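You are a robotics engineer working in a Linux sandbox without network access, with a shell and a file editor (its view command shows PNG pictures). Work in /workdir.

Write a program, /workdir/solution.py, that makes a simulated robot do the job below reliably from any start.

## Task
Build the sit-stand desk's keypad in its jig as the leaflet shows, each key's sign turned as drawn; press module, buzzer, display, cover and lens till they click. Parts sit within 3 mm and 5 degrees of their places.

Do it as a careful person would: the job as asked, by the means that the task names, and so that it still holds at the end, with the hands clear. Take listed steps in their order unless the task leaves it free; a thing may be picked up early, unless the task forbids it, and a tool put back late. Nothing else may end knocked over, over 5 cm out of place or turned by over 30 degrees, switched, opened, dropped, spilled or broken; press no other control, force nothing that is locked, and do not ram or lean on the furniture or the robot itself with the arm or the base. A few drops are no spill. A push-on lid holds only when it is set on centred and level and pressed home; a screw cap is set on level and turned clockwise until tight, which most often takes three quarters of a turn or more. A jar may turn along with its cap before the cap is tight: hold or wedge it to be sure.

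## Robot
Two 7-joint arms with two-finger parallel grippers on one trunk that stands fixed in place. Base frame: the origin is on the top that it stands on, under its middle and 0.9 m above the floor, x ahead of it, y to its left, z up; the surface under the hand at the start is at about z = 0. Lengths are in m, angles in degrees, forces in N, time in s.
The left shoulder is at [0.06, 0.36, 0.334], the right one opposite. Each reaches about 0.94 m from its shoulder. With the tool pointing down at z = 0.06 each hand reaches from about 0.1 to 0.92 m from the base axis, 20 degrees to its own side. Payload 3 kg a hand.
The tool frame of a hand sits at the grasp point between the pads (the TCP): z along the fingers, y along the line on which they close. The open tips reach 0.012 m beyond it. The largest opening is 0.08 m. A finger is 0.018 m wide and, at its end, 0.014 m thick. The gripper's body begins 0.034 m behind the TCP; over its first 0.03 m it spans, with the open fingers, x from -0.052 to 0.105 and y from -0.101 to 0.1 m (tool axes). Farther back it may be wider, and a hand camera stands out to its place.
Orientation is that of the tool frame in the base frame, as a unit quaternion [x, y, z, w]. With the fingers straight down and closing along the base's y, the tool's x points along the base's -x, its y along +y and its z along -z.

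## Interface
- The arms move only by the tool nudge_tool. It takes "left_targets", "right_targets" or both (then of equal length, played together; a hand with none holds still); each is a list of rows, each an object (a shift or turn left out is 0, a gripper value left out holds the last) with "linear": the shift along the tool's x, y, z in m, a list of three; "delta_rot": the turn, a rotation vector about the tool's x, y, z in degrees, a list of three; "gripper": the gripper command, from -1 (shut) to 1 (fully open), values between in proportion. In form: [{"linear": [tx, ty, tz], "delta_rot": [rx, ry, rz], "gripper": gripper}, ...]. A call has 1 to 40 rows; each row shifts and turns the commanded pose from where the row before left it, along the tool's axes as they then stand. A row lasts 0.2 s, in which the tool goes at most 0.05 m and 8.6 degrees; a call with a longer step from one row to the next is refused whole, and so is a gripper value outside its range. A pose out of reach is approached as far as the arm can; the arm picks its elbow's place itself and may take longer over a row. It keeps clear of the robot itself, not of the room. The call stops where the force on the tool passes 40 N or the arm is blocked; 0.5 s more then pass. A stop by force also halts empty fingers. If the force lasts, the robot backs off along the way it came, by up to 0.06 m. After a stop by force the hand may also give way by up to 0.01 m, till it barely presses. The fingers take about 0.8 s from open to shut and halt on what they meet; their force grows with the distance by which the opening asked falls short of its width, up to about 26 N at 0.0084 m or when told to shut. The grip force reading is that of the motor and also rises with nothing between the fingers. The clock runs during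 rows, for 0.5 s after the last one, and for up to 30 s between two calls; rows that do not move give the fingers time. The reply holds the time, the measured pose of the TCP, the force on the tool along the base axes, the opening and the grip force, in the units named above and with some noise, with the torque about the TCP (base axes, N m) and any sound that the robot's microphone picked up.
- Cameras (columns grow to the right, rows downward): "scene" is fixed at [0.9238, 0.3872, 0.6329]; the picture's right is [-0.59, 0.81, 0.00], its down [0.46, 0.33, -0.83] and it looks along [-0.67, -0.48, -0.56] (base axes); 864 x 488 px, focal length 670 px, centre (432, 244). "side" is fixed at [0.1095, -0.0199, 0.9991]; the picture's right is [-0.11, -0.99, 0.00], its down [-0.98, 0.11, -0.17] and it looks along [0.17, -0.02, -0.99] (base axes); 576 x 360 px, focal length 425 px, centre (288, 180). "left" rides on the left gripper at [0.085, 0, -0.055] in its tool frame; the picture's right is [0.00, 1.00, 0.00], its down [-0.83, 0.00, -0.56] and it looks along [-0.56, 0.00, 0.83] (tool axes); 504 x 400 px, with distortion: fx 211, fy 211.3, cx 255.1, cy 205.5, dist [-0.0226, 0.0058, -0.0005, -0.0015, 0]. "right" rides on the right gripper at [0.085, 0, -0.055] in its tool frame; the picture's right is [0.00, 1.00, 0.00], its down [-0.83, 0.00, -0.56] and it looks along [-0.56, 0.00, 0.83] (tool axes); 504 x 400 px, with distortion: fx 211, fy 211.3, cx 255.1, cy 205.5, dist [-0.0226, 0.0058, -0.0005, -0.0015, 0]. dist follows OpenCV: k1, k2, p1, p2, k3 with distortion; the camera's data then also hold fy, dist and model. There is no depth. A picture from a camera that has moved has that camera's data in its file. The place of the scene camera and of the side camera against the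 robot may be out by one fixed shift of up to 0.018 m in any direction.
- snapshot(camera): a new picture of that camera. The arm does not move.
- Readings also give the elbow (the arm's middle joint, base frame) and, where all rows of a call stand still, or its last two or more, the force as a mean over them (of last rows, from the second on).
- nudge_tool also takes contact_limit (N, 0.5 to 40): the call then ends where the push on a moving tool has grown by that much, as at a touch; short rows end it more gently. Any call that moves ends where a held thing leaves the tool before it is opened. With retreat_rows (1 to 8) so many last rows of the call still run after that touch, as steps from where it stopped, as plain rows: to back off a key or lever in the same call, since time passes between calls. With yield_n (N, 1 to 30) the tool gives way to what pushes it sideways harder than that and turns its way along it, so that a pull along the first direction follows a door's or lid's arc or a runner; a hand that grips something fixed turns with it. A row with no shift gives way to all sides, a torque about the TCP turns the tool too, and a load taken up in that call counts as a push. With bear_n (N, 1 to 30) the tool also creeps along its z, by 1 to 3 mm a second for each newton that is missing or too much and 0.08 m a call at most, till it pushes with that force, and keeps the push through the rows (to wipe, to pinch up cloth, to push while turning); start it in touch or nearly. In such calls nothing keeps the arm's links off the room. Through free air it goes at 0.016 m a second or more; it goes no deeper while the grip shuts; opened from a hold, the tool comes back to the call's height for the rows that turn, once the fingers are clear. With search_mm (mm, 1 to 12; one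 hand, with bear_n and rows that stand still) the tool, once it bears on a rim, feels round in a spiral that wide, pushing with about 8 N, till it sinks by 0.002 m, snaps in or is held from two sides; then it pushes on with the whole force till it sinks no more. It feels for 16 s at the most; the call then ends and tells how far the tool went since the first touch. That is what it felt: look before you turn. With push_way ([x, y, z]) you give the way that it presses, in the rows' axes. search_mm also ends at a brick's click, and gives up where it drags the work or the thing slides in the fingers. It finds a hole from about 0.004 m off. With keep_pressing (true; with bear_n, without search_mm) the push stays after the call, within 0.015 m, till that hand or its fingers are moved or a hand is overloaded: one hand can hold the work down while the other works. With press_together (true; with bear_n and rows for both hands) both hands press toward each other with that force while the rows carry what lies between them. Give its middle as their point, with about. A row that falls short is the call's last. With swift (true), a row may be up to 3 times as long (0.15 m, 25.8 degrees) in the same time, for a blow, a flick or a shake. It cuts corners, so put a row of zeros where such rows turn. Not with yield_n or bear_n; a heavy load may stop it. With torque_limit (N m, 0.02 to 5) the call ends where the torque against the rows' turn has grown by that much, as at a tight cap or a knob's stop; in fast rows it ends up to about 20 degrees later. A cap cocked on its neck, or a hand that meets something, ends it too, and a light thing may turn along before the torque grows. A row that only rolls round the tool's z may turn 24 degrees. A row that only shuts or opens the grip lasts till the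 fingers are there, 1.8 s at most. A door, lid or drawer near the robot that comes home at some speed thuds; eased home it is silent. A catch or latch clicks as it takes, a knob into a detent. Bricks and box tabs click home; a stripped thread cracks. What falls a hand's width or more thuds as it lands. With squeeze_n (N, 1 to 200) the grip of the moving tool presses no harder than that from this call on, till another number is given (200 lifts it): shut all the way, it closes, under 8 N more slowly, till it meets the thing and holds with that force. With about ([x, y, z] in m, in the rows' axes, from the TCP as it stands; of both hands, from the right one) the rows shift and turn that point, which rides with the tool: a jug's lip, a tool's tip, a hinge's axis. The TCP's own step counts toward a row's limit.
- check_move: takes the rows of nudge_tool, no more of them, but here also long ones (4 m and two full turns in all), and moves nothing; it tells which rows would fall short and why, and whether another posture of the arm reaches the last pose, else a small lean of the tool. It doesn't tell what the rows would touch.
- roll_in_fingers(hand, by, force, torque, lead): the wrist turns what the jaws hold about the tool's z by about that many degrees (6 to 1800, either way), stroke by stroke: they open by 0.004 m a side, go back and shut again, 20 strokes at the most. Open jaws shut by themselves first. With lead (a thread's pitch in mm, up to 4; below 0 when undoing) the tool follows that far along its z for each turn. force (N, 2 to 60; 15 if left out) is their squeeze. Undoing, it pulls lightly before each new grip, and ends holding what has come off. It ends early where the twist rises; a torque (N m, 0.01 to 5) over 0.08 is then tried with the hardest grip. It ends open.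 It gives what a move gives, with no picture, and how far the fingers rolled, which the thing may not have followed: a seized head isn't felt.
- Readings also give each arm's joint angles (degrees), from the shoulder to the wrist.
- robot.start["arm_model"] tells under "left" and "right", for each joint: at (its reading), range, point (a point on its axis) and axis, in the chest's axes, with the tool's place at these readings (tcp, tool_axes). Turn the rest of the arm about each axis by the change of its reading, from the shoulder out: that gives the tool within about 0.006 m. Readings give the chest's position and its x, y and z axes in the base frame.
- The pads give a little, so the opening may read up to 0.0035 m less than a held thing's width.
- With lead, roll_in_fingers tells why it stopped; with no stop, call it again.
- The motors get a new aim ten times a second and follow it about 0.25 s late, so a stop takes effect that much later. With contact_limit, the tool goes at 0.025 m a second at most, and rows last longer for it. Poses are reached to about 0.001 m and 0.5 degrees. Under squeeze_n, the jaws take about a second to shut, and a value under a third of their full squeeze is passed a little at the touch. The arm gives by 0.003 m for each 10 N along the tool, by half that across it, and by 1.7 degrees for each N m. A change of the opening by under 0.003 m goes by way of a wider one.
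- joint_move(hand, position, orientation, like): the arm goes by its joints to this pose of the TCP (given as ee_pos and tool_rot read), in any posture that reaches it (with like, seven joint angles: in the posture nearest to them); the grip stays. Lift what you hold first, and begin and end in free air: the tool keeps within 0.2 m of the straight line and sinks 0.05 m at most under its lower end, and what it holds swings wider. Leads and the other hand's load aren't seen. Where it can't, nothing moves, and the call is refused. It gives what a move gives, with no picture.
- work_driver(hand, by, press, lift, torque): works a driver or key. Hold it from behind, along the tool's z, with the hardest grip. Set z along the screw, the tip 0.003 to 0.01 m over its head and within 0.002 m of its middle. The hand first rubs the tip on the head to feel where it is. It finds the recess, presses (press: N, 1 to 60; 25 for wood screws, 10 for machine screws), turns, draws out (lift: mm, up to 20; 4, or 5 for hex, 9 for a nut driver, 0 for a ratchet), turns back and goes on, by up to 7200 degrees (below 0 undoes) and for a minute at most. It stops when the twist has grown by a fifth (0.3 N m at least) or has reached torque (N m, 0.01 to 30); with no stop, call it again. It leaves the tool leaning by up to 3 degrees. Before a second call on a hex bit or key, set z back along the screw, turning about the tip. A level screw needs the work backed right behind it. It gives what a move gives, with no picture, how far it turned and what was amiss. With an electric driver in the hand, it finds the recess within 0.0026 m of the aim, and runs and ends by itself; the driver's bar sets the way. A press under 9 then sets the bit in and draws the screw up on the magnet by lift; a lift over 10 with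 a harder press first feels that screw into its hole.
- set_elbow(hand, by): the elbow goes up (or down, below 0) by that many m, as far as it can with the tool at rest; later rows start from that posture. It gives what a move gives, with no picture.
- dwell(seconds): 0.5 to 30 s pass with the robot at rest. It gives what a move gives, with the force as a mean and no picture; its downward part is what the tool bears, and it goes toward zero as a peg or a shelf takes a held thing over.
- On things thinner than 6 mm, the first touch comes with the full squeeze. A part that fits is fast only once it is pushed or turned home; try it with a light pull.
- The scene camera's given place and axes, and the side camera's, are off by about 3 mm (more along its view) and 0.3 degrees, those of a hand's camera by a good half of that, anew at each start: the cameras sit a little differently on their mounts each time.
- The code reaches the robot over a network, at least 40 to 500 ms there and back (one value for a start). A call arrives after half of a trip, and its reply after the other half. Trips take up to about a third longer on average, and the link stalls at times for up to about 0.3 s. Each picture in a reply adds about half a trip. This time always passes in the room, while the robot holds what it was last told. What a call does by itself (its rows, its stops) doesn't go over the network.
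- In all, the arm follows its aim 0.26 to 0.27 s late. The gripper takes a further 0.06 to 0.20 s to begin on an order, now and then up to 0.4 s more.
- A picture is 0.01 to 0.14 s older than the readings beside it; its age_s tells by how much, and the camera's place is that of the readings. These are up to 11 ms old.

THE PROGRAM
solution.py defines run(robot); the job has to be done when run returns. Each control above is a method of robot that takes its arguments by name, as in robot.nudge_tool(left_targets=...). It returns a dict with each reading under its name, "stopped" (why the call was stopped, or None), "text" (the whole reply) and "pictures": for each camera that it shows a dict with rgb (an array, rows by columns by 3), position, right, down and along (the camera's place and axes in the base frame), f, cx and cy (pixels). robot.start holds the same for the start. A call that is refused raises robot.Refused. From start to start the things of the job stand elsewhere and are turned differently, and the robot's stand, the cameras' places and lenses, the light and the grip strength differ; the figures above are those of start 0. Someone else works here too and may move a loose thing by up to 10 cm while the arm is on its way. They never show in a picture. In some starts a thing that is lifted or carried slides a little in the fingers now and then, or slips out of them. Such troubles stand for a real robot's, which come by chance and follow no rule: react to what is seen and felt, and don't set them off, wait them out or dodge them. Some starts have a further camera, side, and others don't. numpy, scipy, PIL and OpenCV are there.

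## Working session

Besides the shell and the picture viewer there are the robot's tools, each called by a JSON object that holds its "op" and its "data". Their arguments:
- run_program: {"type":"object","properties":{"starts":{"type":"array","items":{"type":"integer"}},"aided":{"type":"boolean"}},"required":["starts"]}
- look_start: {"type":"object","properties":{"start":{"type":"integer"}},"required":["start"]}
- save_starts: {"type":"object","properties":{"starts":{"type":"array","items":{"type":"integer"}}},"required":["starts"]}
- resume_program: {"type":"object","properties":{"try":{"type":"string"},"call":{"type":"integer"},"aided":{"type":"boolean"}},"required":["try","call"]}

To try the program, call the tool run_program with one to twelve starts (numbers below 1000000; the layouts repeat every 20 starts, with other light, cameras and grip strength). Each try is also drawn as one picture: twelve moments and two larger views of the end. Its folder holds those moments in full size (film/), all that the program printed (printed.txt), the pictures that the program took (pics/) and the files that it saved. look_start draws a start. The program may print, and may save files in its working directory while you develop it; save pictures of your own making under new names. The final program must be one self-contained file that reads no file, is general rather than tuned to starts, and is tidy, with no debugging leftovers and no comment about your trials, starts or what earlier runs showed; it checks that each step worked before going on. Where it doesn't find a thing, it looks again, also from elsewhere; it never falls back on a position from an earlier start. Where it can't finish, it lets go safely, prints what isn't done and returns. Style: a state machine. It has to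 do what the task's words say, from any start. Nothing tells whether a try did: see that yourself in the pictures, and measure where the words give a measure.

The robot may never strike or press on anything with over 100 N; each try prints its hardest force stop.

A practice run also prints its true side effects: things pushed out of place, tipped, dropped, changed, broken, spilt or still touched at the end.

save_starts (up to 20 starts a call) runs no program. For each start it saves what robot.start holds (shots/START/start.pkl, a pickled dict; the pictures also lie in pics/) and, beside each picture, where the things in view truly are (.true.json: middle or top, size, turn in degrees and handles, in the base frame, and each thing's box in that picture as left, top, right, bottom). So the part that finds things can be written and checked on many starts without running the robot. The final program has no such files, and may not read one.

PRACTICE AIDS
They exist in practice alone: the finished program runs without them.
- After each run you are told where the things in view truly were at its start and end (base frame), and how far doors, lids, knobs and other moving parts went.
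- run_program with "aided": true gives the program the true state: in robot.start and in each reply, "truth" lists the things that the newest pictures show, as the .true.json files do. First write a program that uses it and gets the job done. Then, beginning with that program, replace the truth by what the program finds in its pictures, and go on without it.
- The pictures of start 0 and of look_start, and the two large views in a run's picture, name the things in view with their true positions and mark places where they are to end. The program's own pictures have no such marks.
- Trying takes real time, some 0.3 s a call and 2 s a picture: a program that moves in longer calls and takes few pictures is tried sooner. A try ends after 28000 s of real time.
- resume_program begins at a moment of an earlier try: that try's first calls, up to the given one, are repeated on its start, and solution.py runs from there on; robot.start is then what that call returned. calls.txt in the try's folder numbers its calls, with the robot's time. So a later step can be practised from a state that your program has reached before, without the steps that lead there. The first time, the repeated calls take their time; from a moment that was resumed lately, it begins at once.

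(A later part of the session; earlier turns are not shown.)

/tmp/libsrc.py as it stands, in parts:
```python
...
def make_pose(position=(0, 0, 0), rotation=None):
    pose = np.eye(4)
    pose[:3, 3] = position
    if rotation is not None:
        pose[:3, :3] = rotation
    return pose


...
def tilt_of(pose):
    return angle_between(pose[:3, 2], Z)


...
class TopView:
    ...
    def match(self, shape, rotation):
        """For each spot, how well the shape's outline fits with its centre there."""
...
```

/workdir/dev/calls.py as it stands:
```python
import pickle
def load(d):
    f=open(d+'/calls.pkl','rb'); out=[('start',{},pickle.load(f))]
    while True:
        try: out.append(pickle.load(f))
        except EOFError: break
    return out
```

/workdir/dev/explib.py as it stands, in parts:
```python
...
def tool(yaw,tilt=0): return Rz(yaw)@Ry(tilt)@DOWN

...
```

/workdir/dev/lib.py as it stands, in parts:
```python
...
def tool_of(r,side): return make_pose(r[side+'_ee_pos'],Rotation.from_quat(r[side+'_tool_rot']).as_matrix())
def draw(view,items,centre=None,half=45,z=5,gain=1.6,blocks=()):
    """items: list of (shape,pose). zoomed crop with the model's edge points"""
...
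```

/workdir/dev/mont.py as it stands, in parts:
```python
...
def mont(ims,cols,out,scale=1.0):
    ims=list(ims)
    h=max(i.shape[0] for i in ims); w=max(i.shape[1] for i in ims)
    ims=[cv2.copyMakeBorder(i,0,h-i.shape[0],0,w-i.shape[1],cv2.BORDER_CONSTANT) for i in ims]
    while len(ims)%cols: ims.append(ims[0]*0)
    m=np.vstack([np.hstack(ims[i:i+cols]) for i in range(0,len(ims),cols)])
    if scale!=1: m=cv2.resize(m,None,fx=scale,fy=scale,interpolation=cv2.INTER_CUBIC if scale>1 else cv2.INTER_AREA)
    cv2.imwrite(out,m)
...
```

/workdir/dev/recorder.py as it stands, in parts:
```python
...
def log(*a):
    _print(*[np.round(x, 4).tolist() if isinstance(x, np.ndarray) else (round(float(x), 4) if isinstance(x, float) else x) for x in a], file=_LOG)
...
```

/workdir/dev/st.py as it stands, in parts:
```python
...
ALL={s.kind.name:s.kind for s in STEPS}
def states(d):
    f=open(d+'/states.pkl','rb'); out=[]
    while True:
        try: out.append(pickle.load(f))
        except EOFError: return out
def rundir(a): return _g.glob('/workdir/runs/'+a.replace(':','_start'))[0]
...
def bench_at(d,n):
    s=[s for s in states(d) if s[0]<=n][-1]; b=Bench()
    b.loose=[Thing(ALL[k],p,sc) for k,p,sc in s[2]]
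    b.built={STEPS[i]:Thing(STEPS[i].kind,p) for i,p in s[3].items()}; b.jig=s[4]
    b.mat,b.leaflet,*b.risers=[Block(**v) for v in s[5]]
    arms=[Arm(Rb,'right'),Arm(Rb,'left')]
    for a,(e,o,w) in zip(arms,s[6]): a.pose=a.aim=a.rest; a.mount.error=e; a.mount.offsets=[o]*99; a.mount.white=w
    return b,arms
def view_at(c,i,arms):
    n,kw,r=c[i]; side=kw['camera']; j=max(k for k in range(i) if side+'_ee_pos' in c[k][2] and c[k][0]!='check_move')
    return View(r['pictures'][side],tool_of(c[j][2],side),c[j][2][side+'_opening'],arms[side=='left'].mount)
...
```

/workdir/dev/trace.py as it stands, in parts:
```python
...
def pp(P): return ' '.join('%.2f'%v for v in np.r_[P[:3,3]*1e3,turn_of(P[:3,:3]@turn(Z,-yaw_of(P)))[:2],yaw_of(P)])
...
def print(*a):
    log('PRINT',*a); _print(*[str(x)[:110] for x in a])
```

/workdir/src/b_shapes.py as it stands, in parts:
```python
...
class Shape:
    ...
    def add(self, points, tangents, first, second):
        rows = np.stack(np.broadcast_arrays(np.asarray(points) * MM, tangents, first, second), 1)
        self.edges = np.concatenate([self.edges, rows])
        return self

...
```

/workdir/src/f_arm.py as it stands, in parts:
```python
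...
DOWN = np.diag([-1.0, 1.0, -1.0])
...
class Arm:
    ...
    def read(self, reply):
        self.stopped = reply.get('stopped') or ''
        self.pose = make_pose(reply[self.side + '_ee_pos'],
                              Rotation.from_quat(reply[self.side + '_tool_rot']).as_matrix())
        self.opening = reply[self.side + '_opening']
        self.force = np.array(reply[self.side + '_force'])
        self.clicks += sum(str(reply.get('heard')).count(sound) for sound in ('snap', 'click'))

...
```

```bash
cd /workdir && grep -h -B3 "has slid" runs/018_start2[1678]/log.txt | cut -c1-170; echo; for s in 21 28; do sed -n 42,66p runs/018_start$s/log.txt | cut -c1-150; echo; done; grep -h -A2 "^CARRY.*\(module\|buzzer\)" runs/018_*/log.txt | grep inhand | paste - - | cut -c1-150
```

```text
CARRY #178 t=185.5 cpu=37 right radio module
   inhand [-0.1, -0.0, -0.4] [-0.0, 1.7, 0.0] 0.66 37
   inhand [-1.3, 0.0, 0.3] [-0.0, -2.5, 0.0] 0.77 37
PRINT radio module: it has slid in the fingers
--
CARRY #206 t=210.2 cpu=37 right radio module
   inhand [-0.3, -0.0, -0.5] [0.0, 1.2, -0.0] 0.54 37
   inhand [-1.5, 0.0, -0.1] [0.0, -2.0, -0.0] 0.88 38
PRINT radio module: it has slid in the fingers
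--
CARRY #217 t=273.6 cpu=37 left buzzer
   inhand [-0.3, 0.0, -0.5] [0.0, 3.4, -0.0] 0.70 37
   inhand [0.5, 0.0, -1.2] [0.0, 6.9, -0.0] 0.81 37
PRINT buzzer: it has slid in the fingers
--
CARRY #179 t=222.9 cpu=38 right radio module
   inhand [0.2, 0.0, 0.0] [-0.0, 1.1, 0.0] 0.59 39
   inhand [2.1, 0.0, -2.0] [-0.0, -0.9, 0.0] 0.78 39
PRINT radio module: it has slid in the fingers
--
CARRY #179 t=211.7 cpu=35 right radio module
   inhand [0.1, 0.0, -0.4] [0.0, 1.5, -0.0] 0.70 39
   inhand [1.0, -0.0, -1.7] [0.0, -1.1, -0.0] 0.81 39
PRINT radio module: it has slid in the fingers
--
CARRY #207 t=241.2 cpu=36 right radio module
   inhand [0.0, 0.0, -0.4] [0.0, 1.2, -0.0] 0.79 37
   inhand [-2.0, 0.0, 0.4] [0.0, -3.4, -0.0] 0.92 37
PRINT radio module: it has slid in the fingers
--
CARRY #235 t=269.6 cpu=36 right radio module
   inhand [-0.1, 0.0, -0.5] [-0.0, 2.2, 0.0] 0.55 37
   inhand [-1.5, 0.0, 0.0] [0.0, -1.6, -0.0] 0.87 37
PRINT radio module: it has slid in the fingers

CHOOSE_GRASP #159 t=169.4 cpu=36 right radio module
   plan right radio module direct cost 0.4 open 26 grasp 338.70 106.80 24.59 -0.00 -0.00 54.42
INSPECT #161 t=169.4 cpu=36 right radio module
   measure radio module 338.92 107.19 9.00 0.00 -0.00 54.62 0.58 moved 0.5 2
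CHOOSE_GRASP #169 t=176.1 cpu=37 right radio module
   plan right radio module direct cost -1.3 open 26 grasp 338.92 107.19 24.50 0.00 -0.00 54.62
PICK #171 t=176.1 cpu=37 right radio module
   feel True  {'limit': 4, 'step': 0.004} 338.90 110.20 33.10 0.15 -0.05 54.62 [0.3, 1.0, 0.5]
   settle [-1.0, 0.9, 0.6] 0.2
   feel True  {'limit': 4} 339.10 106.40 25.30 0.26 0.00 54.51 [0.2, -0.8, -0.1]
   closed 10.7
   feel True  {'limit': 8, 'step': 0.004} 338.60 106.00 35.70 0.26 0.00 55.03 [-1.4, -1.0, 0.5]
CARRY #178 t=185.5 cpu=37 right radio module
   inhand [-0.1, -0.0, -0.4] [-0.0, 1.7, 0.0] 0.66 37
   inhand [-1.3, 0.0, 0.3] [-0.0, -2.5, 0.0] 0.77 37
PRINT radio module: it has slid in the fingers
LAY_DOWN #181 t=187.6 cpu=37 right radio module
   feel False   355.00 177.60 24.70 -1.24 -1.22 135.44 [-0.4, -0.7, 1.1]
CHOOSE_GRASP #187 t=195.3 cpu=37 right radio module
   plan right radio module direct cost -1.0 open 26 grasp 353.71 178.87 23.99 0.33 0.37 135.44
INSPECT #189 t=195.3 cpu=37 right radio module
   measure radio module 354.37 179.03 8.41 0.32 0.37 135.60 0.63 moved 0.8 2
CHOOSE_GRASP #196 t=199.6 cpu=37 right radio module
   plan right radio module direct cost -1.1 open 26 grasp 354.47 178.94 23.91 0.32 0.37 135.60
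PICK #198 t=199.6 cpu=37 right radio module

NEXT_STEP #160 t=191.4 cpu=35 right circuit board
CHOOSE_GRASP #160 t=191.4 cpu=35 right radio module
   plan right radio module direct cost 0.3 open 26 grasp 362.01 -151.11 24.65 0.00 0.00 17.17
INSPECT #162 t=191.4 cpu=35 right radio module
   measure radio module 362.12 -150.89 8.84 0.00 -0.00 16.27 0.75 moved 0.4 2
CHOOSE_GRASP #170 t=201.1 cpu=35 right radio module
   plan right radio module direct cost -1.3 open 26 grasp 362.12 -150.89 24.34 0.00 -0.00 16.27
PICK #172 t=201.1 cpu=35 right radio module
   feel True  {'limit': 4, 'step': 0.004} 361.50 -150.20 32.80 -0.26 0.19 16.55 [-0.3, -0.6, 0.4]
   settle [0.5, -0.0, -0.5] 0.2
   feel True  {'limit': 4} 363.10 -151.60 25.00 0.23 0.03 16.10 [-0.5, -0.2, -0.6]
   closed 11.0
   feel True  {'limit': 8, 'step': 0.004} 362.30 -151.30 37.00 0.24 -0.08 16.55 [0.4, 1.0, -0.3]
CARRY #179 t=211.7 cpu=35 right radio module
   inhand [0.1, 0.0, -0.4] [0.0, 1.5, -0.0] 0.70 39
   inhand [1.0, -0.0, -1.7] [0.0, -1.1, -0.0] 0.81 39
PRINT radio module: it has slid in the fingers
LAY_DOWN #182 t=215.1 cpu=35 right radio module
   feel False   338.50 120.50 24.20 -0.04 -0.11 135.08 [-0.3, -1.2, 0.2]
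CHOOSE_GRASP #188 t=223.4 cpu=35 right radio module
   plan right radio module direct cost -1.3 open 26 grasp 339.77 119.23 25.32 0.63 0.56 135.08
INSPECT #190 t=223.4 cpu=36 right radio module
   measure radio module 339.08 120.01 9.02 0.00 0.00 135.49 0.83 moved 1.1 2
CHOOSE_GRASP #197 t=228.7 cpu=36 right radio module
   plan right radio module direct cost -1.3 open 26 grasp 339.08 120.01 24.52 0.00 0.00 135.49

   inhand [-0.1, 0.0, -0.4] [-0.0, 0.9, 0.0] 0.78 38	   inhand [-0.5, 0.0, -0.3] [-0.0, -0.4, 0.0] 0.89 38
   inhand [-0.3, 0.0, -0.2] [-0.0, 3.7, 0.0] 0.91 37	   inhand [0.4, 0.0, -0.8] [-0.0, 3.9, 0.0] 0.87 37
   inhand [-0.1, -0.0, -0.4] [-0.0, 1.7, 0.0] 0.66 37	   inhand [-1.3, 0.0, 0.3] [-0.0, -2.5, 0.0] 0.77 37
   inhand [-0.3, -0.0, -0.5] [0.0, 1.2, -0.0] 0.54 37	   inhand [-1.5, 0.0, -0.1] [0.0, -2.0, -0.0] 0.88 38
   inhand [-0.3, 0.0, -0.5] [0.0, 1.0, -0.0] 0.57 38	   inhand [-0.6, -0.0, -0.6] [0.0, -1.7, -0.0] 0.81 37
   inhand [-0.2, 0.1, 0.0] [0.0, 3.7, -0.0] 0.80 41	   inhand [-1.9, 0.1, 1.2] [0.0, 3.3, -0.0] 0.86 41
   inhand [-0.2, 0.0, -0.3] [0.0, -0.2, -0.0] 0.60 37	   inhand [-0.3, 0.0, 0.1] [0.0, 3.1, -0.0] 0.83 38
   inhand [-1.3, 0.0, 0.9] [0.0, 3.9, -0.0] 0.89 38	   inhand [-0.1, -0.0, -0.1] [-0.0, 1.3, 0.0] 0.51 39
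   inhand [1.8, 0.0, -2.4] [-0.0, 10.6, 0.0] 0.61 37	   inhand [-0.2, 0.1, 0.4] [0.0, 2.8, -0.0] 0.71 38
   inhand [1.0, 0.2, -0.3] [0.0, 4.4, -0.0] 0.66 38	   inhand [0.2, 0.1, -0.1] [-0.0, 0.6, 0.0] 0.61 40
   inhand [-0.8, 0.0, -0.0] [-0.0, -3.5, 0.0] 0.61 39	   inhand [-0.2, 0.1, -1.0] [0.0, -1.0, -0.0] 0.82 70
   inhand [-0.5, 0.1, -0.7] [0.0, -0.8, -0.0] 0.81 70	   inhand [-0.3, 0.0, -0.5] [0.0, 3.4, -0.0] 0.70 37
   inhand [0.5, 0.0, -1.2] [0.0, 6.9, -0.0] 0.81 37	   inhand [-0.3, -0.0, -0.2] [-0.0, 3.4, 0.0] 0.81 37
   inhand [0.3, -0.0, -0.6] [-0.0, 5.4, 0.0] 0.79 37	   inhand [0.2, 0.0, 0.0] [-0.0, 1.1, 0.0] 0.59 39
   inhand [2.1, 0.0, -2.0] [-0.0, -0.9, 0.0] 0.78 39	   inhand [0.2, 0.0, -0.3] [-0.0, -1.7, 0.0] 0.78 39
   inhand [1.8, 0.0, -1.5] [0.0, -1.2, -0.0] 0.87 39	   inhand [-0.4, 0.1, -0.6] [0.0, 4.1, -0.0] 0.84 38
   inhand [0.8, 0.1, -1.4] [0.0, 4.9, -0.0] 0.77 38	   inhand [0.1, 0.0, -0.4] [0.0, 1.5, -0.0] 0.70 39
   inhand [1.0, -0.0, -1.7] [0.0, -1.1, -0.0] 0.81 39	   inhand [0.0, 0.0, -0.4] [0.0, 1.2, -0.0] 0.79 37
   inhand [-2.0, 0.0, 0.4] [0.0, -3.4, -0.0] 0.92 37	   inhand [-0.1, 0.0, -0.5] [-0.0, 2.2, 0.0] 0.55 37
   inhand [-1.5, 0.0, 0.0] [0.0, -1.6, -0.0] 0.87 37	   inhand [-0.0, 0.0, -0.4] [-0.0, 1.5, 0.0] 0.64 36
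   inhand [-0.7, -0.0, -0.5] [0.0, -1.2, -0.0] 0.79 36	   inhand [-0.4, -0.0, -0.8] [0.0, 1.9, 0.0] 0.70 39
   inhand [-1.1, 0.0, -0.3] [-0.0, 4.1, 0.0] 0.89 39	   inhand [-0.0, -0.0, -0.3] [-0.0, 2.7, 0.0] 0.78 38
   inhand [0.8, -0.0, -0.9] [-0.0, 3.1, 0.0] 0.78 37	   inhand [-0.1, -0.0, 0.3] [-0.0, 0.6, 0.0] 0.50 37
   inhand [1.3, 0.0, -1.8] [0.0, 10.7, -0.0] 0.57 36	
```

```bash
cd /workdir && cat > dev/ih.py <<'EOF'
import glob,re,sys,numpy as np,collections
D=collections.defaultdict(list)
for f in [f for a in sys.argv[1:] for f in sorted(glob.glob(f'/workdir/runs/{a}*/log.txt'))]:
    L=open(f).read().split('\n')
    for i,l in enumerate(L):
        m=re.match(r'CARRY #\d+ t=\S+ cpu=\d+ \w+ (.*)',l)
        if m:
            R=[x for x in L[i+1:i+8] if 'inhand' in x][:2]
            if len(R)<2: continue
            v=[[float(t) for t in re.findall(r'-?[\d.]+',x)] for x in R]
            b=v[1] if v[1][6]>v[0][6]+0.1 else v[0]
            D[m[1]].append((0.61*b[0]+0.79*b[2],-0.79*b[0]+0.61*b[2],b[4],b[6],f.split('/')[-2]))
for k,v in D.items():
    a=np.array([x[:4] for x in v]); print('%-14s n=%d'%(k,len(a)),' '.join('%s %.1f±%.1f [%.1f %.1f]'%(n,np.median(c),c.std(),c.min(),c.max()) for n,c in zip(('across','ray','pitch'),a.T)),'score min %.2f med %.2f'%(a[:,3].min(),np.median(a[:,3])))
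EOF
python3 dev/ih.py 017 018
```

```text
circuit board  n=13 across -0.2±0.3 [-0.6 0.6] ray 0.0±0.3 [-0.7 0.5] pitch -0.1±0.1 [-0.2 0.2] score min 0.82 med 0.89
radio module   n=18 across -0.5±0.3 [-1.0 0.2] ray -0.0±1.1 [-2.9 1.8] pitch -1.4±1.4 [-3.4 2.7] score min 0.50 med 0.81
buzzer         n=10 across -0.3±0.4 [-0.9 0.4] ray 0.2±0.5 [-1.1 0.7] pitch 3.5±1.1 [2.8 6.9] score min 0.71 med 0.83
display        n=9 across -0.1±0.2 [-0.4 0.3] ray 0.1±0.1 [-0.2 0.3] pitch 1.2±0.8 [-0.9 1.7] score min 0.60 med 0.63
key dome       n=32 across -0.4±0.3 [-1.3 0.3] ray -0.2±0.2 [-0.6 0.2] pitch -1.2±0.8 [-2.5 0.5] score min 0.52 med 0.72
key frame      n=8 across -0.3±0.2 [-0.5 0.1] ray -0.1±0.2 [-0.4 0.2] pitch -0.1±0.1 [-0.2 -0.0] score min 0.81 med 0.86
arrow key      n=16 across -0.6±0.3 [-1.2 0.3] ray -0.3±0.3 [-0.6 0.3] pitch 0.8±0.6 [-0.2 1.9] score min 0.64 med 0.71
sit key        n=8 across -0.6±0.2 [-0.9 -0.4] ray -0.4±0.3 [-1.1 0.1] pitch 1.0±1.3 [-1.8 1.7] score min 0.66 med 0.71
stand key      n=8 across -0.7±0.3 [-1.1 -0.3] ray -0.3±0.3 [-1.1 -0.1] pitch 1.2±0.6 [-0.1 1.9] score min 0.64 med 0.73
cover          n=7 across -0.2±0.1 [-0.4 -0.0] ray -0.0±0.1 [-0.3 0.2] pitch -0.1±0.1 [-0.4 0.0] score min 0.64 med 0.73
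lens           n=6 across -0.5±0.1 [-0.7 -0.3] ray -0.2±0.2 [-0.5 -0.0] pitch -0.8±0.4 [-1.7 -0.7] score min 0.50 med 0.77
```

```bash
cd /workdir && grep -n "force on the tool\|blocked" runs/018_*/log.txt | cut -c1-260; grep -n -B12 -A8 "force on the tool" runs/018_start26/log.txt | cut -c1-170
```

```text
runs/018_start22/log.txt:5:   [96 nudge] stopped in row 32 (left hand): the arm was blocked (arm near the robot's body); the commanded pose is now the measured one
runs/018_start22/log.txt:6:PRINT Preparing: stopped in row 32 (left hand): the arm was blocked (arm near the robot's body); the commanded pose is now the measured one
runs/018_start26/log.txt:78:   [216 nudge] stopped in row 2 (left hand): the force on the tool passed its limit at 40 N (the readings are from after the stop); the commanded pose is now the measured one
runs/018_start29/log.txt:247:   [874 nudge] stopped in row 5 (left hand): the force on the tool passed its limit at 40 N (the readings are from after the stop); the commanded pose is now the measured one
runs/018_start29/log.txt:248:PRINT buzzer: stopped in row 5 (left hand): the force on the tool passed its limit at 40 N (the readings are from after the stop); the commanded pose is now the measured one
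runs/018_start30/log.txt:5:   [96 nudge] stopped in row 30 (left hand): the arm was blocked (arm near the robot's body); the commanded pose is now the measured one
runs/018_start30/log.txt:6:PRINT Preparing: stopped in row 30 (left hand): the arm was blocked (arm near the robot's body); the commanded pose is now the measured one
66-   placed radio module -0.04 0.57 0.59 2.50 -0.17 0.28 0.78 2
67-NEXT_STEP #196 t=244.6 cpu=36 right radio module
68-CHOOSE_GRASP #196 t=244.6 cpu=36 right buzzer
69-   plan left buzzer direct cost 0.8 open 25 grasp 484.44 108.66 15.98 0.00 -0.00 0.00
70-INSPECT #200 t=253.3 cpu=36 left buzzer
71-   measure buzzer 484.80 108.86 0.46 -0.00 0.00 0.01 0.71 moved 0.4 2
72-CHOOSE_GRASP #208 t=263.0 cpu=37 left buzzer
73-   plan left buzzer direct cost -1.4 open 25 grasp 484.80 108.86 15.96 -0.00 0.00 0.01
74-PICK #210 t=263.0 cpu=37 left buzzer
75-   feel True  {'limit': 4, 'step': 0.004} 486.20 109.20 23.90 0.11 0.11 0.11 [-0.5, 0.5, 0.8]
76-   settle [-0.1, 0.2, -0.2] 0.2
77-   feel True  {'limit': 4} 485.40 108.70 15.10 0.23 0.12 0.23 [0.4, -0.5, 0.6]
78:   [216 nudge] stopped in row 2 (left hand): the force on the tool passed its limit at 40 N (the readings are from after the stop); the commanded pose is now the measu
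79-   closed 10.4
80-   feel True  {'limit': 8, 'step': 0.004} 485.30 109.70 27.40 0.23 0.11 0.11 [-0.3, -0.8, -0.4]
81-CARRY #217 t=273.6 cpu=37 left buzzer
82-   inhand [-0.3, 0.0, -0.5] [0.0, 3.4, -0.0] 0.70 37
83-   inhand [0.5, 0.0, -1.2] [0.0, 6.9, -0.0] 0.81 37
84-PRINT buzzer: it has slid in the fingers
85-LAY_DOWN #220 t=277.8 cpu=37 left buzzer
86-   feel False   324.70 159.50 26.30 -4.54 4.08 -135.14 [0.8, 0.5, 1.5]
```

```bash
cd /workdir && cat > dev/cl.py <<'EOF'
# prints calls: python3 dev/cl.py 018:26 213 218
exec(open('/workdir/dev/st.py').read())
c=load(rundir(sys.argv[1]))
for i in range(int(sys.argv[2]),int(sys.argv[3])+1):
    n,kw,r=c[i]; side='left' if 'left_targets' in kw or kw.get('hand')=='left' else 'right'
    if n=='snapshot': print(i,'snap',kw['camera']); continue
    rows=kw.get(side+'_targets',[]); o={k:v for k,v in kw.items() if 'targets' not in k}
    if n=='check_move': print(i,'check',len(rows),r['text'][:150]); continue
    print(i,n[:5],side[0],len(rows),o or '','g%.2f'%rows[0]['gripper'] if rows and 'gripper' in rows[0] else '','t%.1f'%r['clock'],pp(tool_of(r,side)@make_pose(rotation=DOWN)),'F',r[side+'_force'],'M',r[side+'_moment'],'o%.1f'%(r[side+'_opening']*1e3),r[side+'_finger_force'],[round(x) for x in r[side+'_joint angles']],(r.get('stopped') or '')[:50],r.get('heard') or '')
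EOF
python3 dev/cl.py 018:26 211 218; python3 dev/cl.py 018:29 868 876; sed -n 72,135p runs/018_start29/log.txt | grep -v "check\]" | cut -c1-150
```

```text
211 nudge l 1   t265.1 485.60 108.70 50.80 0.11 0.11 0.23 F [-0.9, 0.6, -0.2] M [0.02, 0.02, -0.01] o25.2 0.0 [23, 23, 7, 137, -8, 20, 36]  
212 nudge l 7 {'contact_limit': 4}  t267.3 486.20 109.20 23.90 0.11 0.11 0.11 F [-0.5, 0.5, 0.8] M [0.02, 0.0, -0.03] o25.2 0.1 [24, 28, 5, 136, -9, 17, 37]  
213 nudge l 1   t268.3 485.90 108.40 23.80 0.23 0.11 0.11 F [0.7, 1.0, -0.7] M [-0.01, 0.02, 0.0] o25.2 0.0 [24, 28, 5, 136, -9, 17, 37]  
214 nudge l 1   t269.3 484.70 109.10 23.80 0.11 0.11 0.11 F [1.1, -0.5, 0.4] M [0.0, 0.02, 0.0] o25.2 0.1 [24, 28, 5, 136, -9, 17, 37]  
215 nudge l 4 {'contact_limit': 4}  t270.9 485.40 108.70 15.10 0.23 0.12 0.23 F [0.4, -0.5, 0.6] M [-0.01, 0.02, 0.0] o25.2 0.0 [24, 29, 5, 136, -9, 16, 38]  
216 nudge l 3  g-1.00 t272.2 486.20 108.30 18.20 0.11 0.00 0.11 F [-1.2, -1.2, 5.3] M [0.02, 0.0, 0.03] o10.4 35.4 [24, 29, 5, 136, -9, 16, 37] stopped in row 2 (left hand): the force on the too 
217 nudge l 3 {'contact_limit': 8}  t273.6 485.30 109.70 27.40 0.23 0.11 0.11 F [-0.3, -0.8, -0.4] M [0.0, 0.0, 0.0] o10.4 34.5 [24, 27, 6, 136, -9, 17, 37]  
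218 check 15 every row is in reach
868 check 6 every row is in reach
869 nudge l 6   t965.5 292.80 632.40 39.90 -49.20 1.36 88.57 F [-0.6, 0.6, 0.6] M [0.02, 0.0, 0.01] o25.5 0.0 [75, -38, -138, 132, -4, 63, 32]  
870 snap left
871 nudge l 3  g1.00 t968.4 292.80 632.30 39.50 -48.94 1.48 88.49 F [-0.2, 0.7, 0.2] M [0.0, 0.01, 0.01] o79.4 0.1 [75, -38, -138, 132, -4, 63, 32]  
872 check 36 every row is in reach
873 check 37 every row is in reach
874 nudge l 37   t970.7 293.30 623.60 64.60 -45.54 -0.05 82.17 F [0.6, 0.3, -0.3] M [0.01, -0.02, -0.01] o79.4 0.0 [70, -33, -132, 138, -2, 60, 26] stopped in row 5 (left hand): the force on the too 
875 nudge l 1   t971.7 293.20 623.60 64.60 -45.41 0.29 81.92 F [-0.3, 0.2, 0.3] M [-0.05, -0.02, 0.05] o79.4 0.1 [70, -33, -132, 138, -2, 60, 26]  
876 check 20 every row is in reach
NEXT_STEP #207 t=275.7 cpu=39 left radio module
CHOOSE_GRASP #207 t=275.7 cpu=39 left buzzer
   plan left buzzer shift cost 19.3 open 25 grasp 502.15 269.06 16.68 -26.00 -0.00 -90.00
INSPECT #208 t=275.7 cpu=39 left buzzer
   measure buzzer 501.96 266.94 9.92 -140.84 112.10 -77.04 0.66 moved 0.2 2
CHOOSE_GRASP #216 t=285.1 cpu=39 left buzzer
   plan left buzzer shift cost 17.6 open 25 grasp 501.96 269.01 16.67 -26.00 -0.00 -89.99
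PICK #217 t=285.1 cpu=40 left buzzer
   feel True  {'limit': 4, 'step': 0.004} 503.00 271.50 22.90 -25.99 -0.21 -90.50 [0.2, 0.4, 1.2]
   settle [0.1, -0.2, 0.0] 0.1
   feel True  {'limit': 4} 501.80 269.10 16.80 -25.99 -0.00 -90.00 [1.1, 0.9, 0.9]
   closed 10.7
   feel True  {'limit': 8, 'step': 0.004} 501.90 268.20 29.10 -25.99 0.16 -90.00 [-0.4, 0.4, -0.9]
LAY_DOWN #224 t=296.9 cpu=40 left buzzer
   feel False   362.00 -107.50 22.70 35.22 -35.64 -135.08 [0.1, 0.0, 0.9]
SEARCH #238 t=312.4 cpu=41 left buzzer
   found buzzer 369.40 -100.64 18.38 144.08 -107.89 -73.65 0.48
CHOOSE_GRASP #247 t=319.7 cpu=41 left buzzer
   plan left buzzer shift cost 19.5 open 25 grasp 364.68 -101.91 25.13 12.68 -47.33 -165.00
INSPECT #248 t=319.7 cpu=42 left buzzer
   measure buzzer 369.28 -100.22 18.36 136.88 -116.89 -80.99 0.48 moved 0.4 2
CHOOSE_GRASP #256 t=329.7 cpu=42 left buzzer
   plan left buzzer shift cost 17.9 open 25 grasp 364.56 -101.48 25.10 12.68 -47.33 -165.00
PICK #257 t=329.7 cpu=42 left buzzer
   feel True  {'limit': 4, 'step': 0.004} 359.30 -102.50 30.30 12.89 -47.43 -165.34 [-0.3, 0.4, -0.6]
   settle [-0.2, -0.4, -0.2] 0.2
   feel True  {'limit': 4} 364.00 -102.70 25.00 12.51 -47.36 -165.09 [-0.1, 0.7, -0.2]
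   closed 13.2
   feel True  {'limit': 8, 'step': 0.004} 364.30 -103.50 36.40 12.51 -47.36 -165.09 [-0.2, -0.2, 0.0]
LAY_DOWN #264 t=341.5 cpu=42 left buzzer
   feel False   331.10 -100.90 23.30 0.06 -26.13 -0.24 [1.1, -0.1, 0.7]
SEARCH #270 t=353.9 cpu=42 left buzzer
   found buzzer 338.39 -105.25 18.38 -178.56 22.74 -14.52 0.67
CHOOSE_GRASP #279 t=362.9 cpu=43 left buzzer
   plan left buzzer shift cost 19.5 open 25 grasp 336.32 -105.25 25.13 0.00 -26.00 0.00
INSPECT #280 t=362.9 cpu=43 left buzzer
   measure buzzer 338.55 -104.58 18.03 2.19 -175.36 -178.58 0.70 moved 0.8 2
CHOOSE_GRASP #288 t=372.3 cpu=44 left buzzer
   plan left buzzer shift cost 16.9 open 25 grasp 336.10 -104.58 24.80 -0.05 -26.00 0.02
PICK #289 t=372.3 cpu=44 left buzzer
   feel True  {'limit': 4, 'step': 0.004} 334.00 -107.30 31.50 -0.09 -25.65 0.12 [-0.1, 0.3, -0.1]
   settle [-0.1, -0.9, -0.3] 0.2
   feel True  {'limit': 4} 336.70 -104.10 24.00 -0.09 -26.24 0.12 [-0.1, -1.1, 0.3]
   closed 10.5
   feel True  {'limit': 8, 'step': 0.004} 336.90 -104.60 36.60 -0.34 -26.13 -0.47 [-0.1, -0.3, 0.0]
LAY_DOWN #296 t=383.9 cpu=44 left buzzer
   feel False   347.80 -86.30 22.80 35.14 -35.64 -134.96 [-0.6, -0.5, 1.0]
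SEARCH #302 t=396.3 cpu=44 left buzzer
   found buzzer 354.59 -81.72 18.40 -176.36 35.99 -23.07 0.47
CHOOSE_GRASP #311 t=403.9 cpu=45 left buzzer
   plan left buzzer shift cost 19.4 open 25 grasp 350.74 -82.75 24.37 12.68 -47.33 -165.00
INSPECT #312 t=403.9 cpu=45 left buzzer
   measure buzzer 354.67 -81.47 18.37 77.60 -162.42 -128.93 0.52 moved 0.3 2
CHOOSE_GRASP #320 t=413.7 cpu=45 left buzzer
   plan left buzzer shift cost 17.8 open 25 grasp 350.82 -82.50 24.33 12.68 -47.33 -165.00
PICK #321 t=413.7 cpu=46 left buzzer
```

```bash
cd /workdir && cat > dev/zz.py <<'EOF'
# zoomed crops at every INSPECT of a kind: python3 dev/zz.py 018:29 buzzer [from to]
exec(open('/workdir/dev/st.py').read())
d=rundir(sys.argv[1]); c=load(d); k=ALL[sys.argv[2]]; a,z=(int(sys.argv[3]),int(sys.argv[4])) if len(sys.argv)>3 else (0,9999)
ims=[]; seen=set()
for s in states(d):
    n=s[0]
    if a<=n<=z and s[1]=='CHOOSE_GRASP' and c[n][0]=='snapshot' and n not in seen:
        seen.add(n); b,arms=bench_at(d,n); L=[t for t in b.loose if t.kind is k]
        ii=[i for i in range(n-9,n+1) if c[i][0]=='snapshot'][-2:]
        V=[view_at(c,i,arms) for i in ii]
        if not L: continue
        t=min(L,key=lambda t:np.linalg.norm(t.centre-V[-1].tool[:3,3]))
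        for i,v in zip(ii,V):
            ims.append(lab(draw(v,[(k.shape,t.pose)],centre=t.centre,half=22,z=5,gain=2.2),'%d %.2f t%.0f'%(i,t.score,tilt_of(t.pose))))
mont(ims[:32],8,'/tmp/a.png')
EOF
python3 dev/zz.py 018:29 buzzer 200 420
```

```text
(no output)
```

View /tmp/a.png

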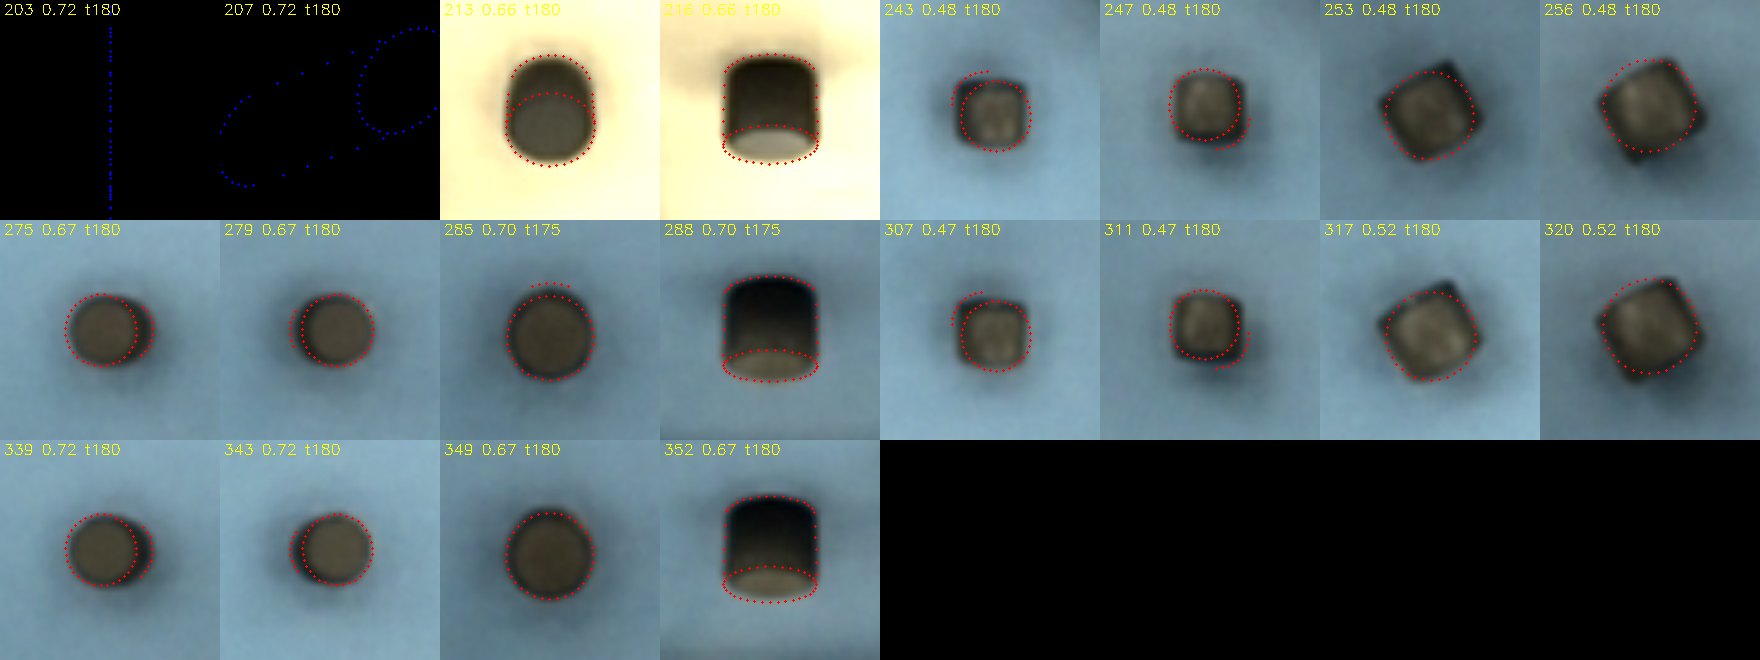

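```bash
cd /workdir && sed -n 73,128p runs/018_start24/log.txt | cut -c1-190 | awk '!/check\]/ || c++<12'; python3 dev/cl.py 018:24 226 236;  python3 dev/cl.py 018:24 262 275
```

```text
NEXT_STEP #200 t=309.3 cpu=39 right radio module
CHOOSE_GRASP #200 t=309.3 cpu=39 right buzzer
   plan right buzzer shift cost 20.9 open 18 grasp 489.86 129.72 16.79 -22.00 -38.11 150.00
INSPECT #201 t=309.3 cpu=40 right buzzer
   measure buzzer 493.23 127.28 9.88 118.54 135.46 97.62 0.83 moved 0.4 2
CHOOSE_GRASP #208 t=319.9 cpu=40 right buzzer
   plan right buzzer shift cost 19.2 open 18 grasp 489.61 129.37 16.71 -22.00 -38.11 150.00
PICK #209 t=319.9 cpu=40 right buzzer
   feel False  {'limit': 4, 'step': 0.004} 484.00 132.70 23.10 -21.82 -38.44 150.10 [-1.4, 0.3, 0.2]
PRINT buzzer: the fingers met something on the way down
RECOVER #211 t=325.9 cpu=40 right buzzer
CHOOSE_GRASP #212 t=327.7 cpu=40 right buzzer
   plan right buzzer shift cost 20.7 open 18 grasp 489.61 125.18 16.71 22.00 -38.10 -150.00
INSPECT #213 t=327.7 cpu=41 right buzzer
   measure buzzer 493.68 127.04 9.84 139.98 113.16 77.90 0.86 moved 0.5 2
CHOOSE_GRASP #220 t=337.7 cpu=41 right buzzer
   plan right buzzer shift cost 19.1 open 18 grasp 490.06 124.95 16.68 22.00 -38.10 -150.00
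PICK #221 t=337.7 cpu=42 right buzzer
   feel True  {'limit': 4, 'step': 0.004} 486.30 121.80 22.10 22.06 -38.10 -149.86 [0.2, 0.1, 0.0]
   settle [-1.2, 0.4, 0.6] 0.1
   feel False  {'limit': 4} 487.80 125.10 19.50 21.78 -38.24 -150.37 [-0.2, -0.3, 0.5]
PRINT buzzer: the fingers met something on the way down
RECOVER #226 t=347.8 cpu=42 right buzzer
CHOOSE_GRASP #227 t=349.6 cpu=42 right buzzer
   [228 check] right hand would fall short: row 29, 30, 31, 32, 33, 34, 35 (row 29: joint 5, 6 at its end (1 is at the shoulder); short by 0.013 
   [229 check] right hand would fall short: row 32, 33, 34, 35, 36, 37, 38 (row 32: joint 5, 6 at its end (1 is at the shoulder); short by 0.013 
   plan left buzzer shift cost 21.2 open 18 grasp 490.06 124.95 16.68 22.00 -38.10 -150.00
INSPECT #233 t=364.3 cpu=43 left buzzer
   measure buzzer 493.62 127.12 9.81 130.98 123.47 86.62 0.83 moved 0.1 2
CHOOSE_GRASP #241 t=378.1 cpu=43 left buzzer
   plan left buzzer shift cost 18.7 open 18 grasp 489.39 124.68 17.36 22.00 -38.10 -150.00
PICK #242 t=378.1 cpu=43 left buzzer
   feel True  {'limit': 4, 'step': 0.004} 485.80 122.80 25.30 21.94 -38.27 -149.98 [0.2, 0.2, 0.2]
   settle [0.2, -0.6, -0.0] 0.2
   feel False  {'limit': 4} 489.80 124.10 17.20 21.94 -38.27 -149.98 [1.0, 0.1, 0.2]
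   closed 10.7
   feel True  {'limit': 8, 'step': 0.004} 489.50 124.30 29.10 21.95 -38.14 -149.86 [-0.5, -0.4, -0.2]
LAY_DOWN #249 t=391.9 cpu=43 left buzzer
   feel False   355.70 189.60 24.10 -26.15 0.13 -89.83 [0.3, 0.2, 0.7]
SEARCH #255 t=404.3 cpu=43 left buzzer
   [257 check] left hand would fall short: row 6, 7, 8, 9 (row 6: joint 5, 6 at its end (1 is at the shoulder); short by 0.004 m and 5.0 degrees;
   [258 check] left hand would fall short: row 7, 8, 9, 10 (row 7: joint 5, 6 at its end (1 is at the shoulder); short by 0.009 m and 7.0 degrees
   [259 check] left hand would fall short: row 6, 7, 8, 9 (row 6: joint 5, 6 at its end (1 is at the shoulder); short by 0.004 m and 5.0 degrees;
   [260 check] left hand would fall short: row 7, 8, 9, 10 (row 7: joint 5, 6 at its end (1 is at the shoulder); short by 0.009 m and 6.0 degrees
   [261 check] left hand would fall short: row 6, 7, 8, 9 (row 6: joint 5, 6 at its end (1 is at the shoulder); short by 0.005 m and 3.0 degrees;
   [262 check] left hand would fall short: row 7, 8, 9, 10 (row 7: joint 5, 6 at its end (1 is at the shoulder); short by 0.009 m and 7.0 degrees
   [263 check] left hand would fall short: row 6, 7, 8, 9 (row 6: joint 5, 6 at its end (1 is at the shoulder); short by 0.005 m and 3.0 degrees;
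   [264 check] left hand would fall short: row 7, 8, 9, 10 (row 7: joint 5, 6 at its end (1 is at the shoulder); short by 0.009 m and 6.0 degrees
   [265 check] left hand would fall short: row 6, 7, 8, 9 (row 6: joint 5, 6 at its end (1 is at the shoulder); short by 0.01 m and 6.0 degrees; 
   [266 check] left hand would fall short: row 7, 8, 9, 10, 11 (row 7: joint 5, 6 at its end (1 is at the shoulder); short by 0.009 m and 7.0 deg
226 nudge r 4 {'contact_limit': 4}  t347.8 487.80 125.10 19.50 21.78 -38.24 -150.37 F [-0.2, -0.3, 0.5] M [0.0, 0.02, 0.0] o18.0 0.0 [34, 44, 14, 108, -132, 23, -42] stopped in row 4 (right hand): the force on the to 
227 nudge r 4   t349.6 464.40 110.50 46.50 21.82 -38.20 -150.25 F [0.7, -0.1, 0.9] M [0.01, 0.0, 0.01] o18.3 0.1 [34, 38, 15, 115, -132, 23, -41]  
228 check 36 right hand would fall short: row 29, 30, 31, 32, 33, 34, 35 (row 29: joint 5, 6 at its end (1 is at the shoulder); short by 0.013 m and 3.0 degrees; a
229 check 39 right hand would fall short: row 32, 33, 34, 35, 36, 37, 38 (row 32: joint 5, 6 at its end (1 is at the shoulder); short by 0.013 m and 3.0 degrees; a
230 check 26 every row is in reach
231 nudge r 40   t361.4 391.50 -363.00 199.60 0.23 -0.00 -0.11 F [-0.1, 0.7, 0.1] M [0.0, 0.01, 0.02] o18.3 0.1 [-16, -26, 18, 166, 13, 40, -9]  
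232 nudge r 9   t364.3 301.50 -622.70 200.30 0.00 0.00 -0.11 F [-0.1, 0.6, -0.5] M [-0.01, 0.03, 0.03] o18.3 0.1 [-39, -21, -10, 162, -5, 38, -43]  
233 check 27 every row is in reach
234 nudge l 3  g-0.54 t367.4 301.00 620.40 200.70 -0.11 -0.23 0.00 F [-0.4, -0.4, 0.1] M [-0.01, -0.05, 0.0] o17.8 0.1 [-21, -24, -30, 162, -18, 40, -34]  
235 check 25 every row is in reach
236 check 26 every row is in reach
262 check 13 left hand would fall short: row 7, 8, 9, 10 (row 7: joint 5, 6 at its end (1 is at the shoulder); short by 0.009 m and 7.0 degrees; another posture of
263 check 10 left hand would fall short: row 6, 7, 8, 9 (row 6: joint 5, 6 at its end (1 is at the shoulder); short by 0.005 m and 3.0 degrees; another posture of 
264 check 13 left hand would fall short: row 7, 8, 9, 10 (row 7: joint 5, 6 at its end (1 is at the shoulder); short by 0.009 m and 6.0 degrees; another posture of
265 check 10 left hand would fall short: row 6, 7, 8, 9 (row 6: joint 5, 6 at its end (1 is at the shoulder); short by 0.01 m and 6.0 degrees; another posture of t
266 check 12 left hand would fall short: row 7, 8, 9, 10, 11 (row 7: joint 5, 6 at its end (1 is at the shoulder); short by 0.009 m and 7.0 degrees; another postur
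267 check 10 left hand would fall short: row 6, 7, 8, 9 (row 6: joint 5, 6 at its end (1 is at the shoulder); short by 0.012 m and 7.0 degrees; another posture of 
268 check 12 left hand would fall short: row 7, 8, 9, 10, 11 (row 7: joint 5, 6 at its end (1 is at the shoulder); short by 0.009 m and 6.0 degrees; another postur
269 check 10 left hand would fall short: row 5, 6, 7, 8, 9 (row 5: joint 5, 6 at its end (1 is at the shoulder); short by 0.007 m and 3.0 degrees; another posture 
270 check 12 left hand would fall short: row 6, 7, 8, 9, 10 (row 6: joint 5, 6 at its end (1 is at the shoulder); short by 0.009 m and 4.0 degrees; another posture
271 check 10 left hand would fall short: row 5, 6, 7, 8, 9 (row 5: joint 5, 6 at its end (1 is at the shoulder); short by 0.006 m and 3.0 degrees; another posture 
272 check 12 left hand would fall short: row 6, 7, 8, 9, 10 (row 6: joint 5, 6 at its end (1 is at the shoulder); short by 0.009 m and 4.0 degrees; another posture
273 check 10 left hand would fall short: row 6, 7, 8, 9 (row 6: joint 5, 6, 7 at its end (1 is at the shoulder); short by 0.017 m and 6.0 degrees; another posture 
274 check 13 left hand would fall short: row 6, 7, 8, 9, 10 (row 6: joint 5, 6 at its end (1 is at the shoulder); short by 0.009 m and 4.0 degrees; another posture
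275 check 10 left hand would fall short: row 6, 7, 8, 9 (row 6: joint 5, 6, 7 at its end (1 is at the shoulder); short by 0.017 m and 6.0 degrees; another posture 
```

```bash
cd /workdir && python3 dev/cl.py 018:24 237 256 | grep -v "every row" | cut -c1-200; python3 dev/cl.py 018:24 209 211| cut -c1-250; python3 - <<'EOF'
exec(open('/workdir/dev/st.py').read())
c=load(rundir('018:24'))
for i in (210,211,226): print(c[i][2].get('stopped'), [l for l in c[i][2]['text'].split('\n') if not l.startswith(('left_','right_','chest'))])
for i,(n,kw,r) in enumerate(c):
    if n=='set_elbow': print(i,r['left_joint angles'],r['left_elbow'],[l for l in r['text'].split('\n') if not l.startswith(('left_','right_','chest'))])
EOF
python3 dev/cl.py 018:22 90 98 | cut -c1-200
```

```text
237 nudge l 26   t374.8 467.20 112.30 59.90 12.60 -21.98 -149.93 F [0.1, -1.2, 0.1] M [0.01, -0.01, -0.01] o17.8 0.1 [12, 22, 19, 139, -78, 29, -48]  
238 snap left
240 nudge l 5   t378.1 469.70 113.10 43.40 21.86 -38.27 -149.86 F [0.7, -1.0, -0.2] M [0.01, -0.02, 0.01] o17.8 0.0 [22, 26, 17, 137, -95, 47, -27]  
241 snap left
243 nudge l 1   t381.2 468.70 113.70 44.30 21.94 -38.27 -149.98 F [0.7, 0.3, 0.4] M [-0.01, -0.02, 0.01] o17.8 0.0 [22, 26, 17, 137, -95, 47, -27]  
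244 nudge l 7 {'contact_limit': 4}  t383.7 485.80 122.80 25.30 21.94 -38.27 -149.98 F [0.2, 0.2, 0.2] M [0.02, -0.03, -0.03] o17.8 0.1 [21, 30, 16, 135, -98, 46, -26]  
245 nudge l 1   t384.9 484.60 121.50 24.40 21.94 -38.27 -149.98 F [0.0, 1.4, 0.0] M [-0.02, -0.04, -0.05] o17.8 0.0 [21, 30, 16, 135, -98, 47, -25]  
246 nudge l 1   t386.3 484.80 121.30 23.10 21.94 -38.27 -149.98 F [0.2, -0.1, 0.6] M [-0.02, -0.01, -0.03] o17.8 0.1 [21, 30, 16, 134, -98, 47, -25]  
247 nudge l 4 {'contact_limit': 4}  t388.5 489.80 124.10 17.20 21.94 -38.27 -149.98 F [1.0, 0.1, 0.2] M [0.01, -0.05, -0.01] o18.1 0.1 [21, 31, 15, 134, -99, 46, -25] stopped in row 4 (left hand): the
248 nudge l 3  g-1.00 t390.3 489.70 124.00 17.40 21.94 -38.27 -149.98 F [0.2, 0.6, 0.6] M [-0.01, -0.01, 0.0] o10.7 21.8 [21, 31, 15, 134, -99, 46, -25]  
249 nudge l 3 {'contact_limit': 8}  t391.9 489.50 124.30 29.10 21.95 -38.14 -149.86 F [-0.5, -0.4, -0.2] M [0.05, -0.02, -0.02] o10.7 21.8 [21, 29, 15, 135, -98, 46, -26]  
252 nudge l 19   t397.8 355.30 189.20 39.10 -26.15 0.13 -89.83 F [0.4, 1.0, 0.0] M [-0.04, -0.01, 0.02] o10.7 21.6 [-33, 35, 31, 147, -120, -10, 24]  
253 nudge l 9 {'contact_limit': 3}  t400.8 355.70 189.60 24.10 -26.15 0.13 -89.83 F [0.3, 0.2, 0.7] M [-0.01, -0.03, -0.04] o10.7 21.5 [-36, 39, 33, 146, -121, -7, 23] stopped in row 9 (left hand): th
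254 nudge l 3  g-0.47 t402.8 355.60 189.60 24.10 -26.15 0.13 -89.83 F [-0.5, 0.0, -0.6] M [0.0, 0.01, 0.01] o21.5 0.1 [-36, 39, 33, 146, -121, -7, 23]  
255 nudge l 2   t404.3 353.50 204.80 55.90 -26.15 0.13 -89.83 F [-0.1, 0.4, 0.4] M [-0.02, 0.01, 0.01] o21.5 0.2 [-30, 30, 27, 149, -120, -15, 24]  
256 nudge l 3  g1.00 t406.5 353.70 204.90 55.60 -26.17 0.14 -89.92 F [-0.2, 0.1, 0.2] M [0.01, 0.03, 0.01] o80.0 0.0 [-30, 30, 27, 149, -120, -15, 24]  
209 check 2 every row is in reach
210 nudge r 1   t323.1 468.20 142.40 42.80 -21.82 -38.44 150.10 F [0.9, 0.2, 0.3] M [0.01, 0.04, -0.02] o18.3 0.0 [51, 46, 11, 98, -66, 59, -44]  
211 nudge r 7 {'contact_limit': 4}  t325.9 484.00 132.70 23.10 -21.82 -38.44 150.10 F [-1.4, 0.3, 0.2] M [-0.02, 0.01, 0.02] o18.3 0.0 [50, 49, 9, 97, -68, 57, -43] stopped in row 7 (right hand): the force on the to 
None ['clock: 323.1', "right joints allow a turn about the tool's z of: [190.0, -160.0]"]
stopped in row 7 (right hand): the force on the tool changed by as much as was asked; the commanded pose now lies on the row's line, as far along as the tool got ['clock: 325.9', "right joints allow a turn about the tool's z of: [190.0, -160.0]", "stopped in row 7 (right hand): the force on the tool changed by as much as was asked; the commanded pose now lies on the row's line, as far along as the tool got"]
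stopped in row 4 (right hand): the force on the tool changed by as much as was asked; the commanded pose now lies on the row's line, as far along as the tool got ['clock: 347.8', "right joints allow a turn about the tool's z of: [210.0, -230.0]", "stopped in row 4 (right hand): the force on the tool changed by as much as was asked; the commanded pose now lies on the row's line, as far along as the tool got"]
357 [-24.0, 27.5, 19.8, 151.5, -107.3, -17.7, 11.7] [0.268, 0.4201, 0.5771] ['clock: 463.0', 'left hand out of reach, approached as far as the arm can: row 1']
441 [-4.1, 24.8, 0.9, 153.5, -97.3, -25.9, 4.5] [0.2665, 0.375, 0.5879] ['clock: 511.4', 'left hand out of reach, approached as far as the arm can: row 1']
527 [-4.2, 24.8, 1.0, 153.5, -97.3, -25.8, 4.5] [0.2665, 0.375, 0.5879] ['clock: 560.5', 'left hand out of reach, approached as far as the arm can: row 1']
541 [-4.1, 24.6, 0.9, 153.4, -97.7, -25.9, 5.0] [0.2659, 0.3732, 0.586] ['clock: 570.1', 'left hand out of reach, approached as far as the arm can: row 1']
90 check 23 every row is in reach
91 check 14 every row is in reach
92 nudge l 14   t72.4 189.60 100.70 67.90 0.11 -0.11 179.89 F [1.0, -0.6, 0.6] M [0.0, 0.03, 0.0] o80.2 0.1 [-11, 2, 69, 174, -19, 6, -104]  
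93 snap left
94 check 27 every row is in reach
95 check 33 every row is in reach
96 nudge l 33   t79.5 205.40 99.40 82.20 0.04 -9.26 -15.11 F [0.3, -0.5, -0.4] M [0.04, 0.03, -0.03] o80.2 0.1 [27, -2, 26, 172, -52, 8, 89] stopped in row 32 (left hand): the arm was blocked 
97 nudge l 1   t80.7 203.20 98.90 102.10 0.04 -9.26 -15.11 F [-0.1, -0.8, 0.3] M [0.0, -0.01, 0.03] o80.2 0.0 [68, -9, -13, 174, -46, 14, 84]  
98 check 16 every row is in reach
```

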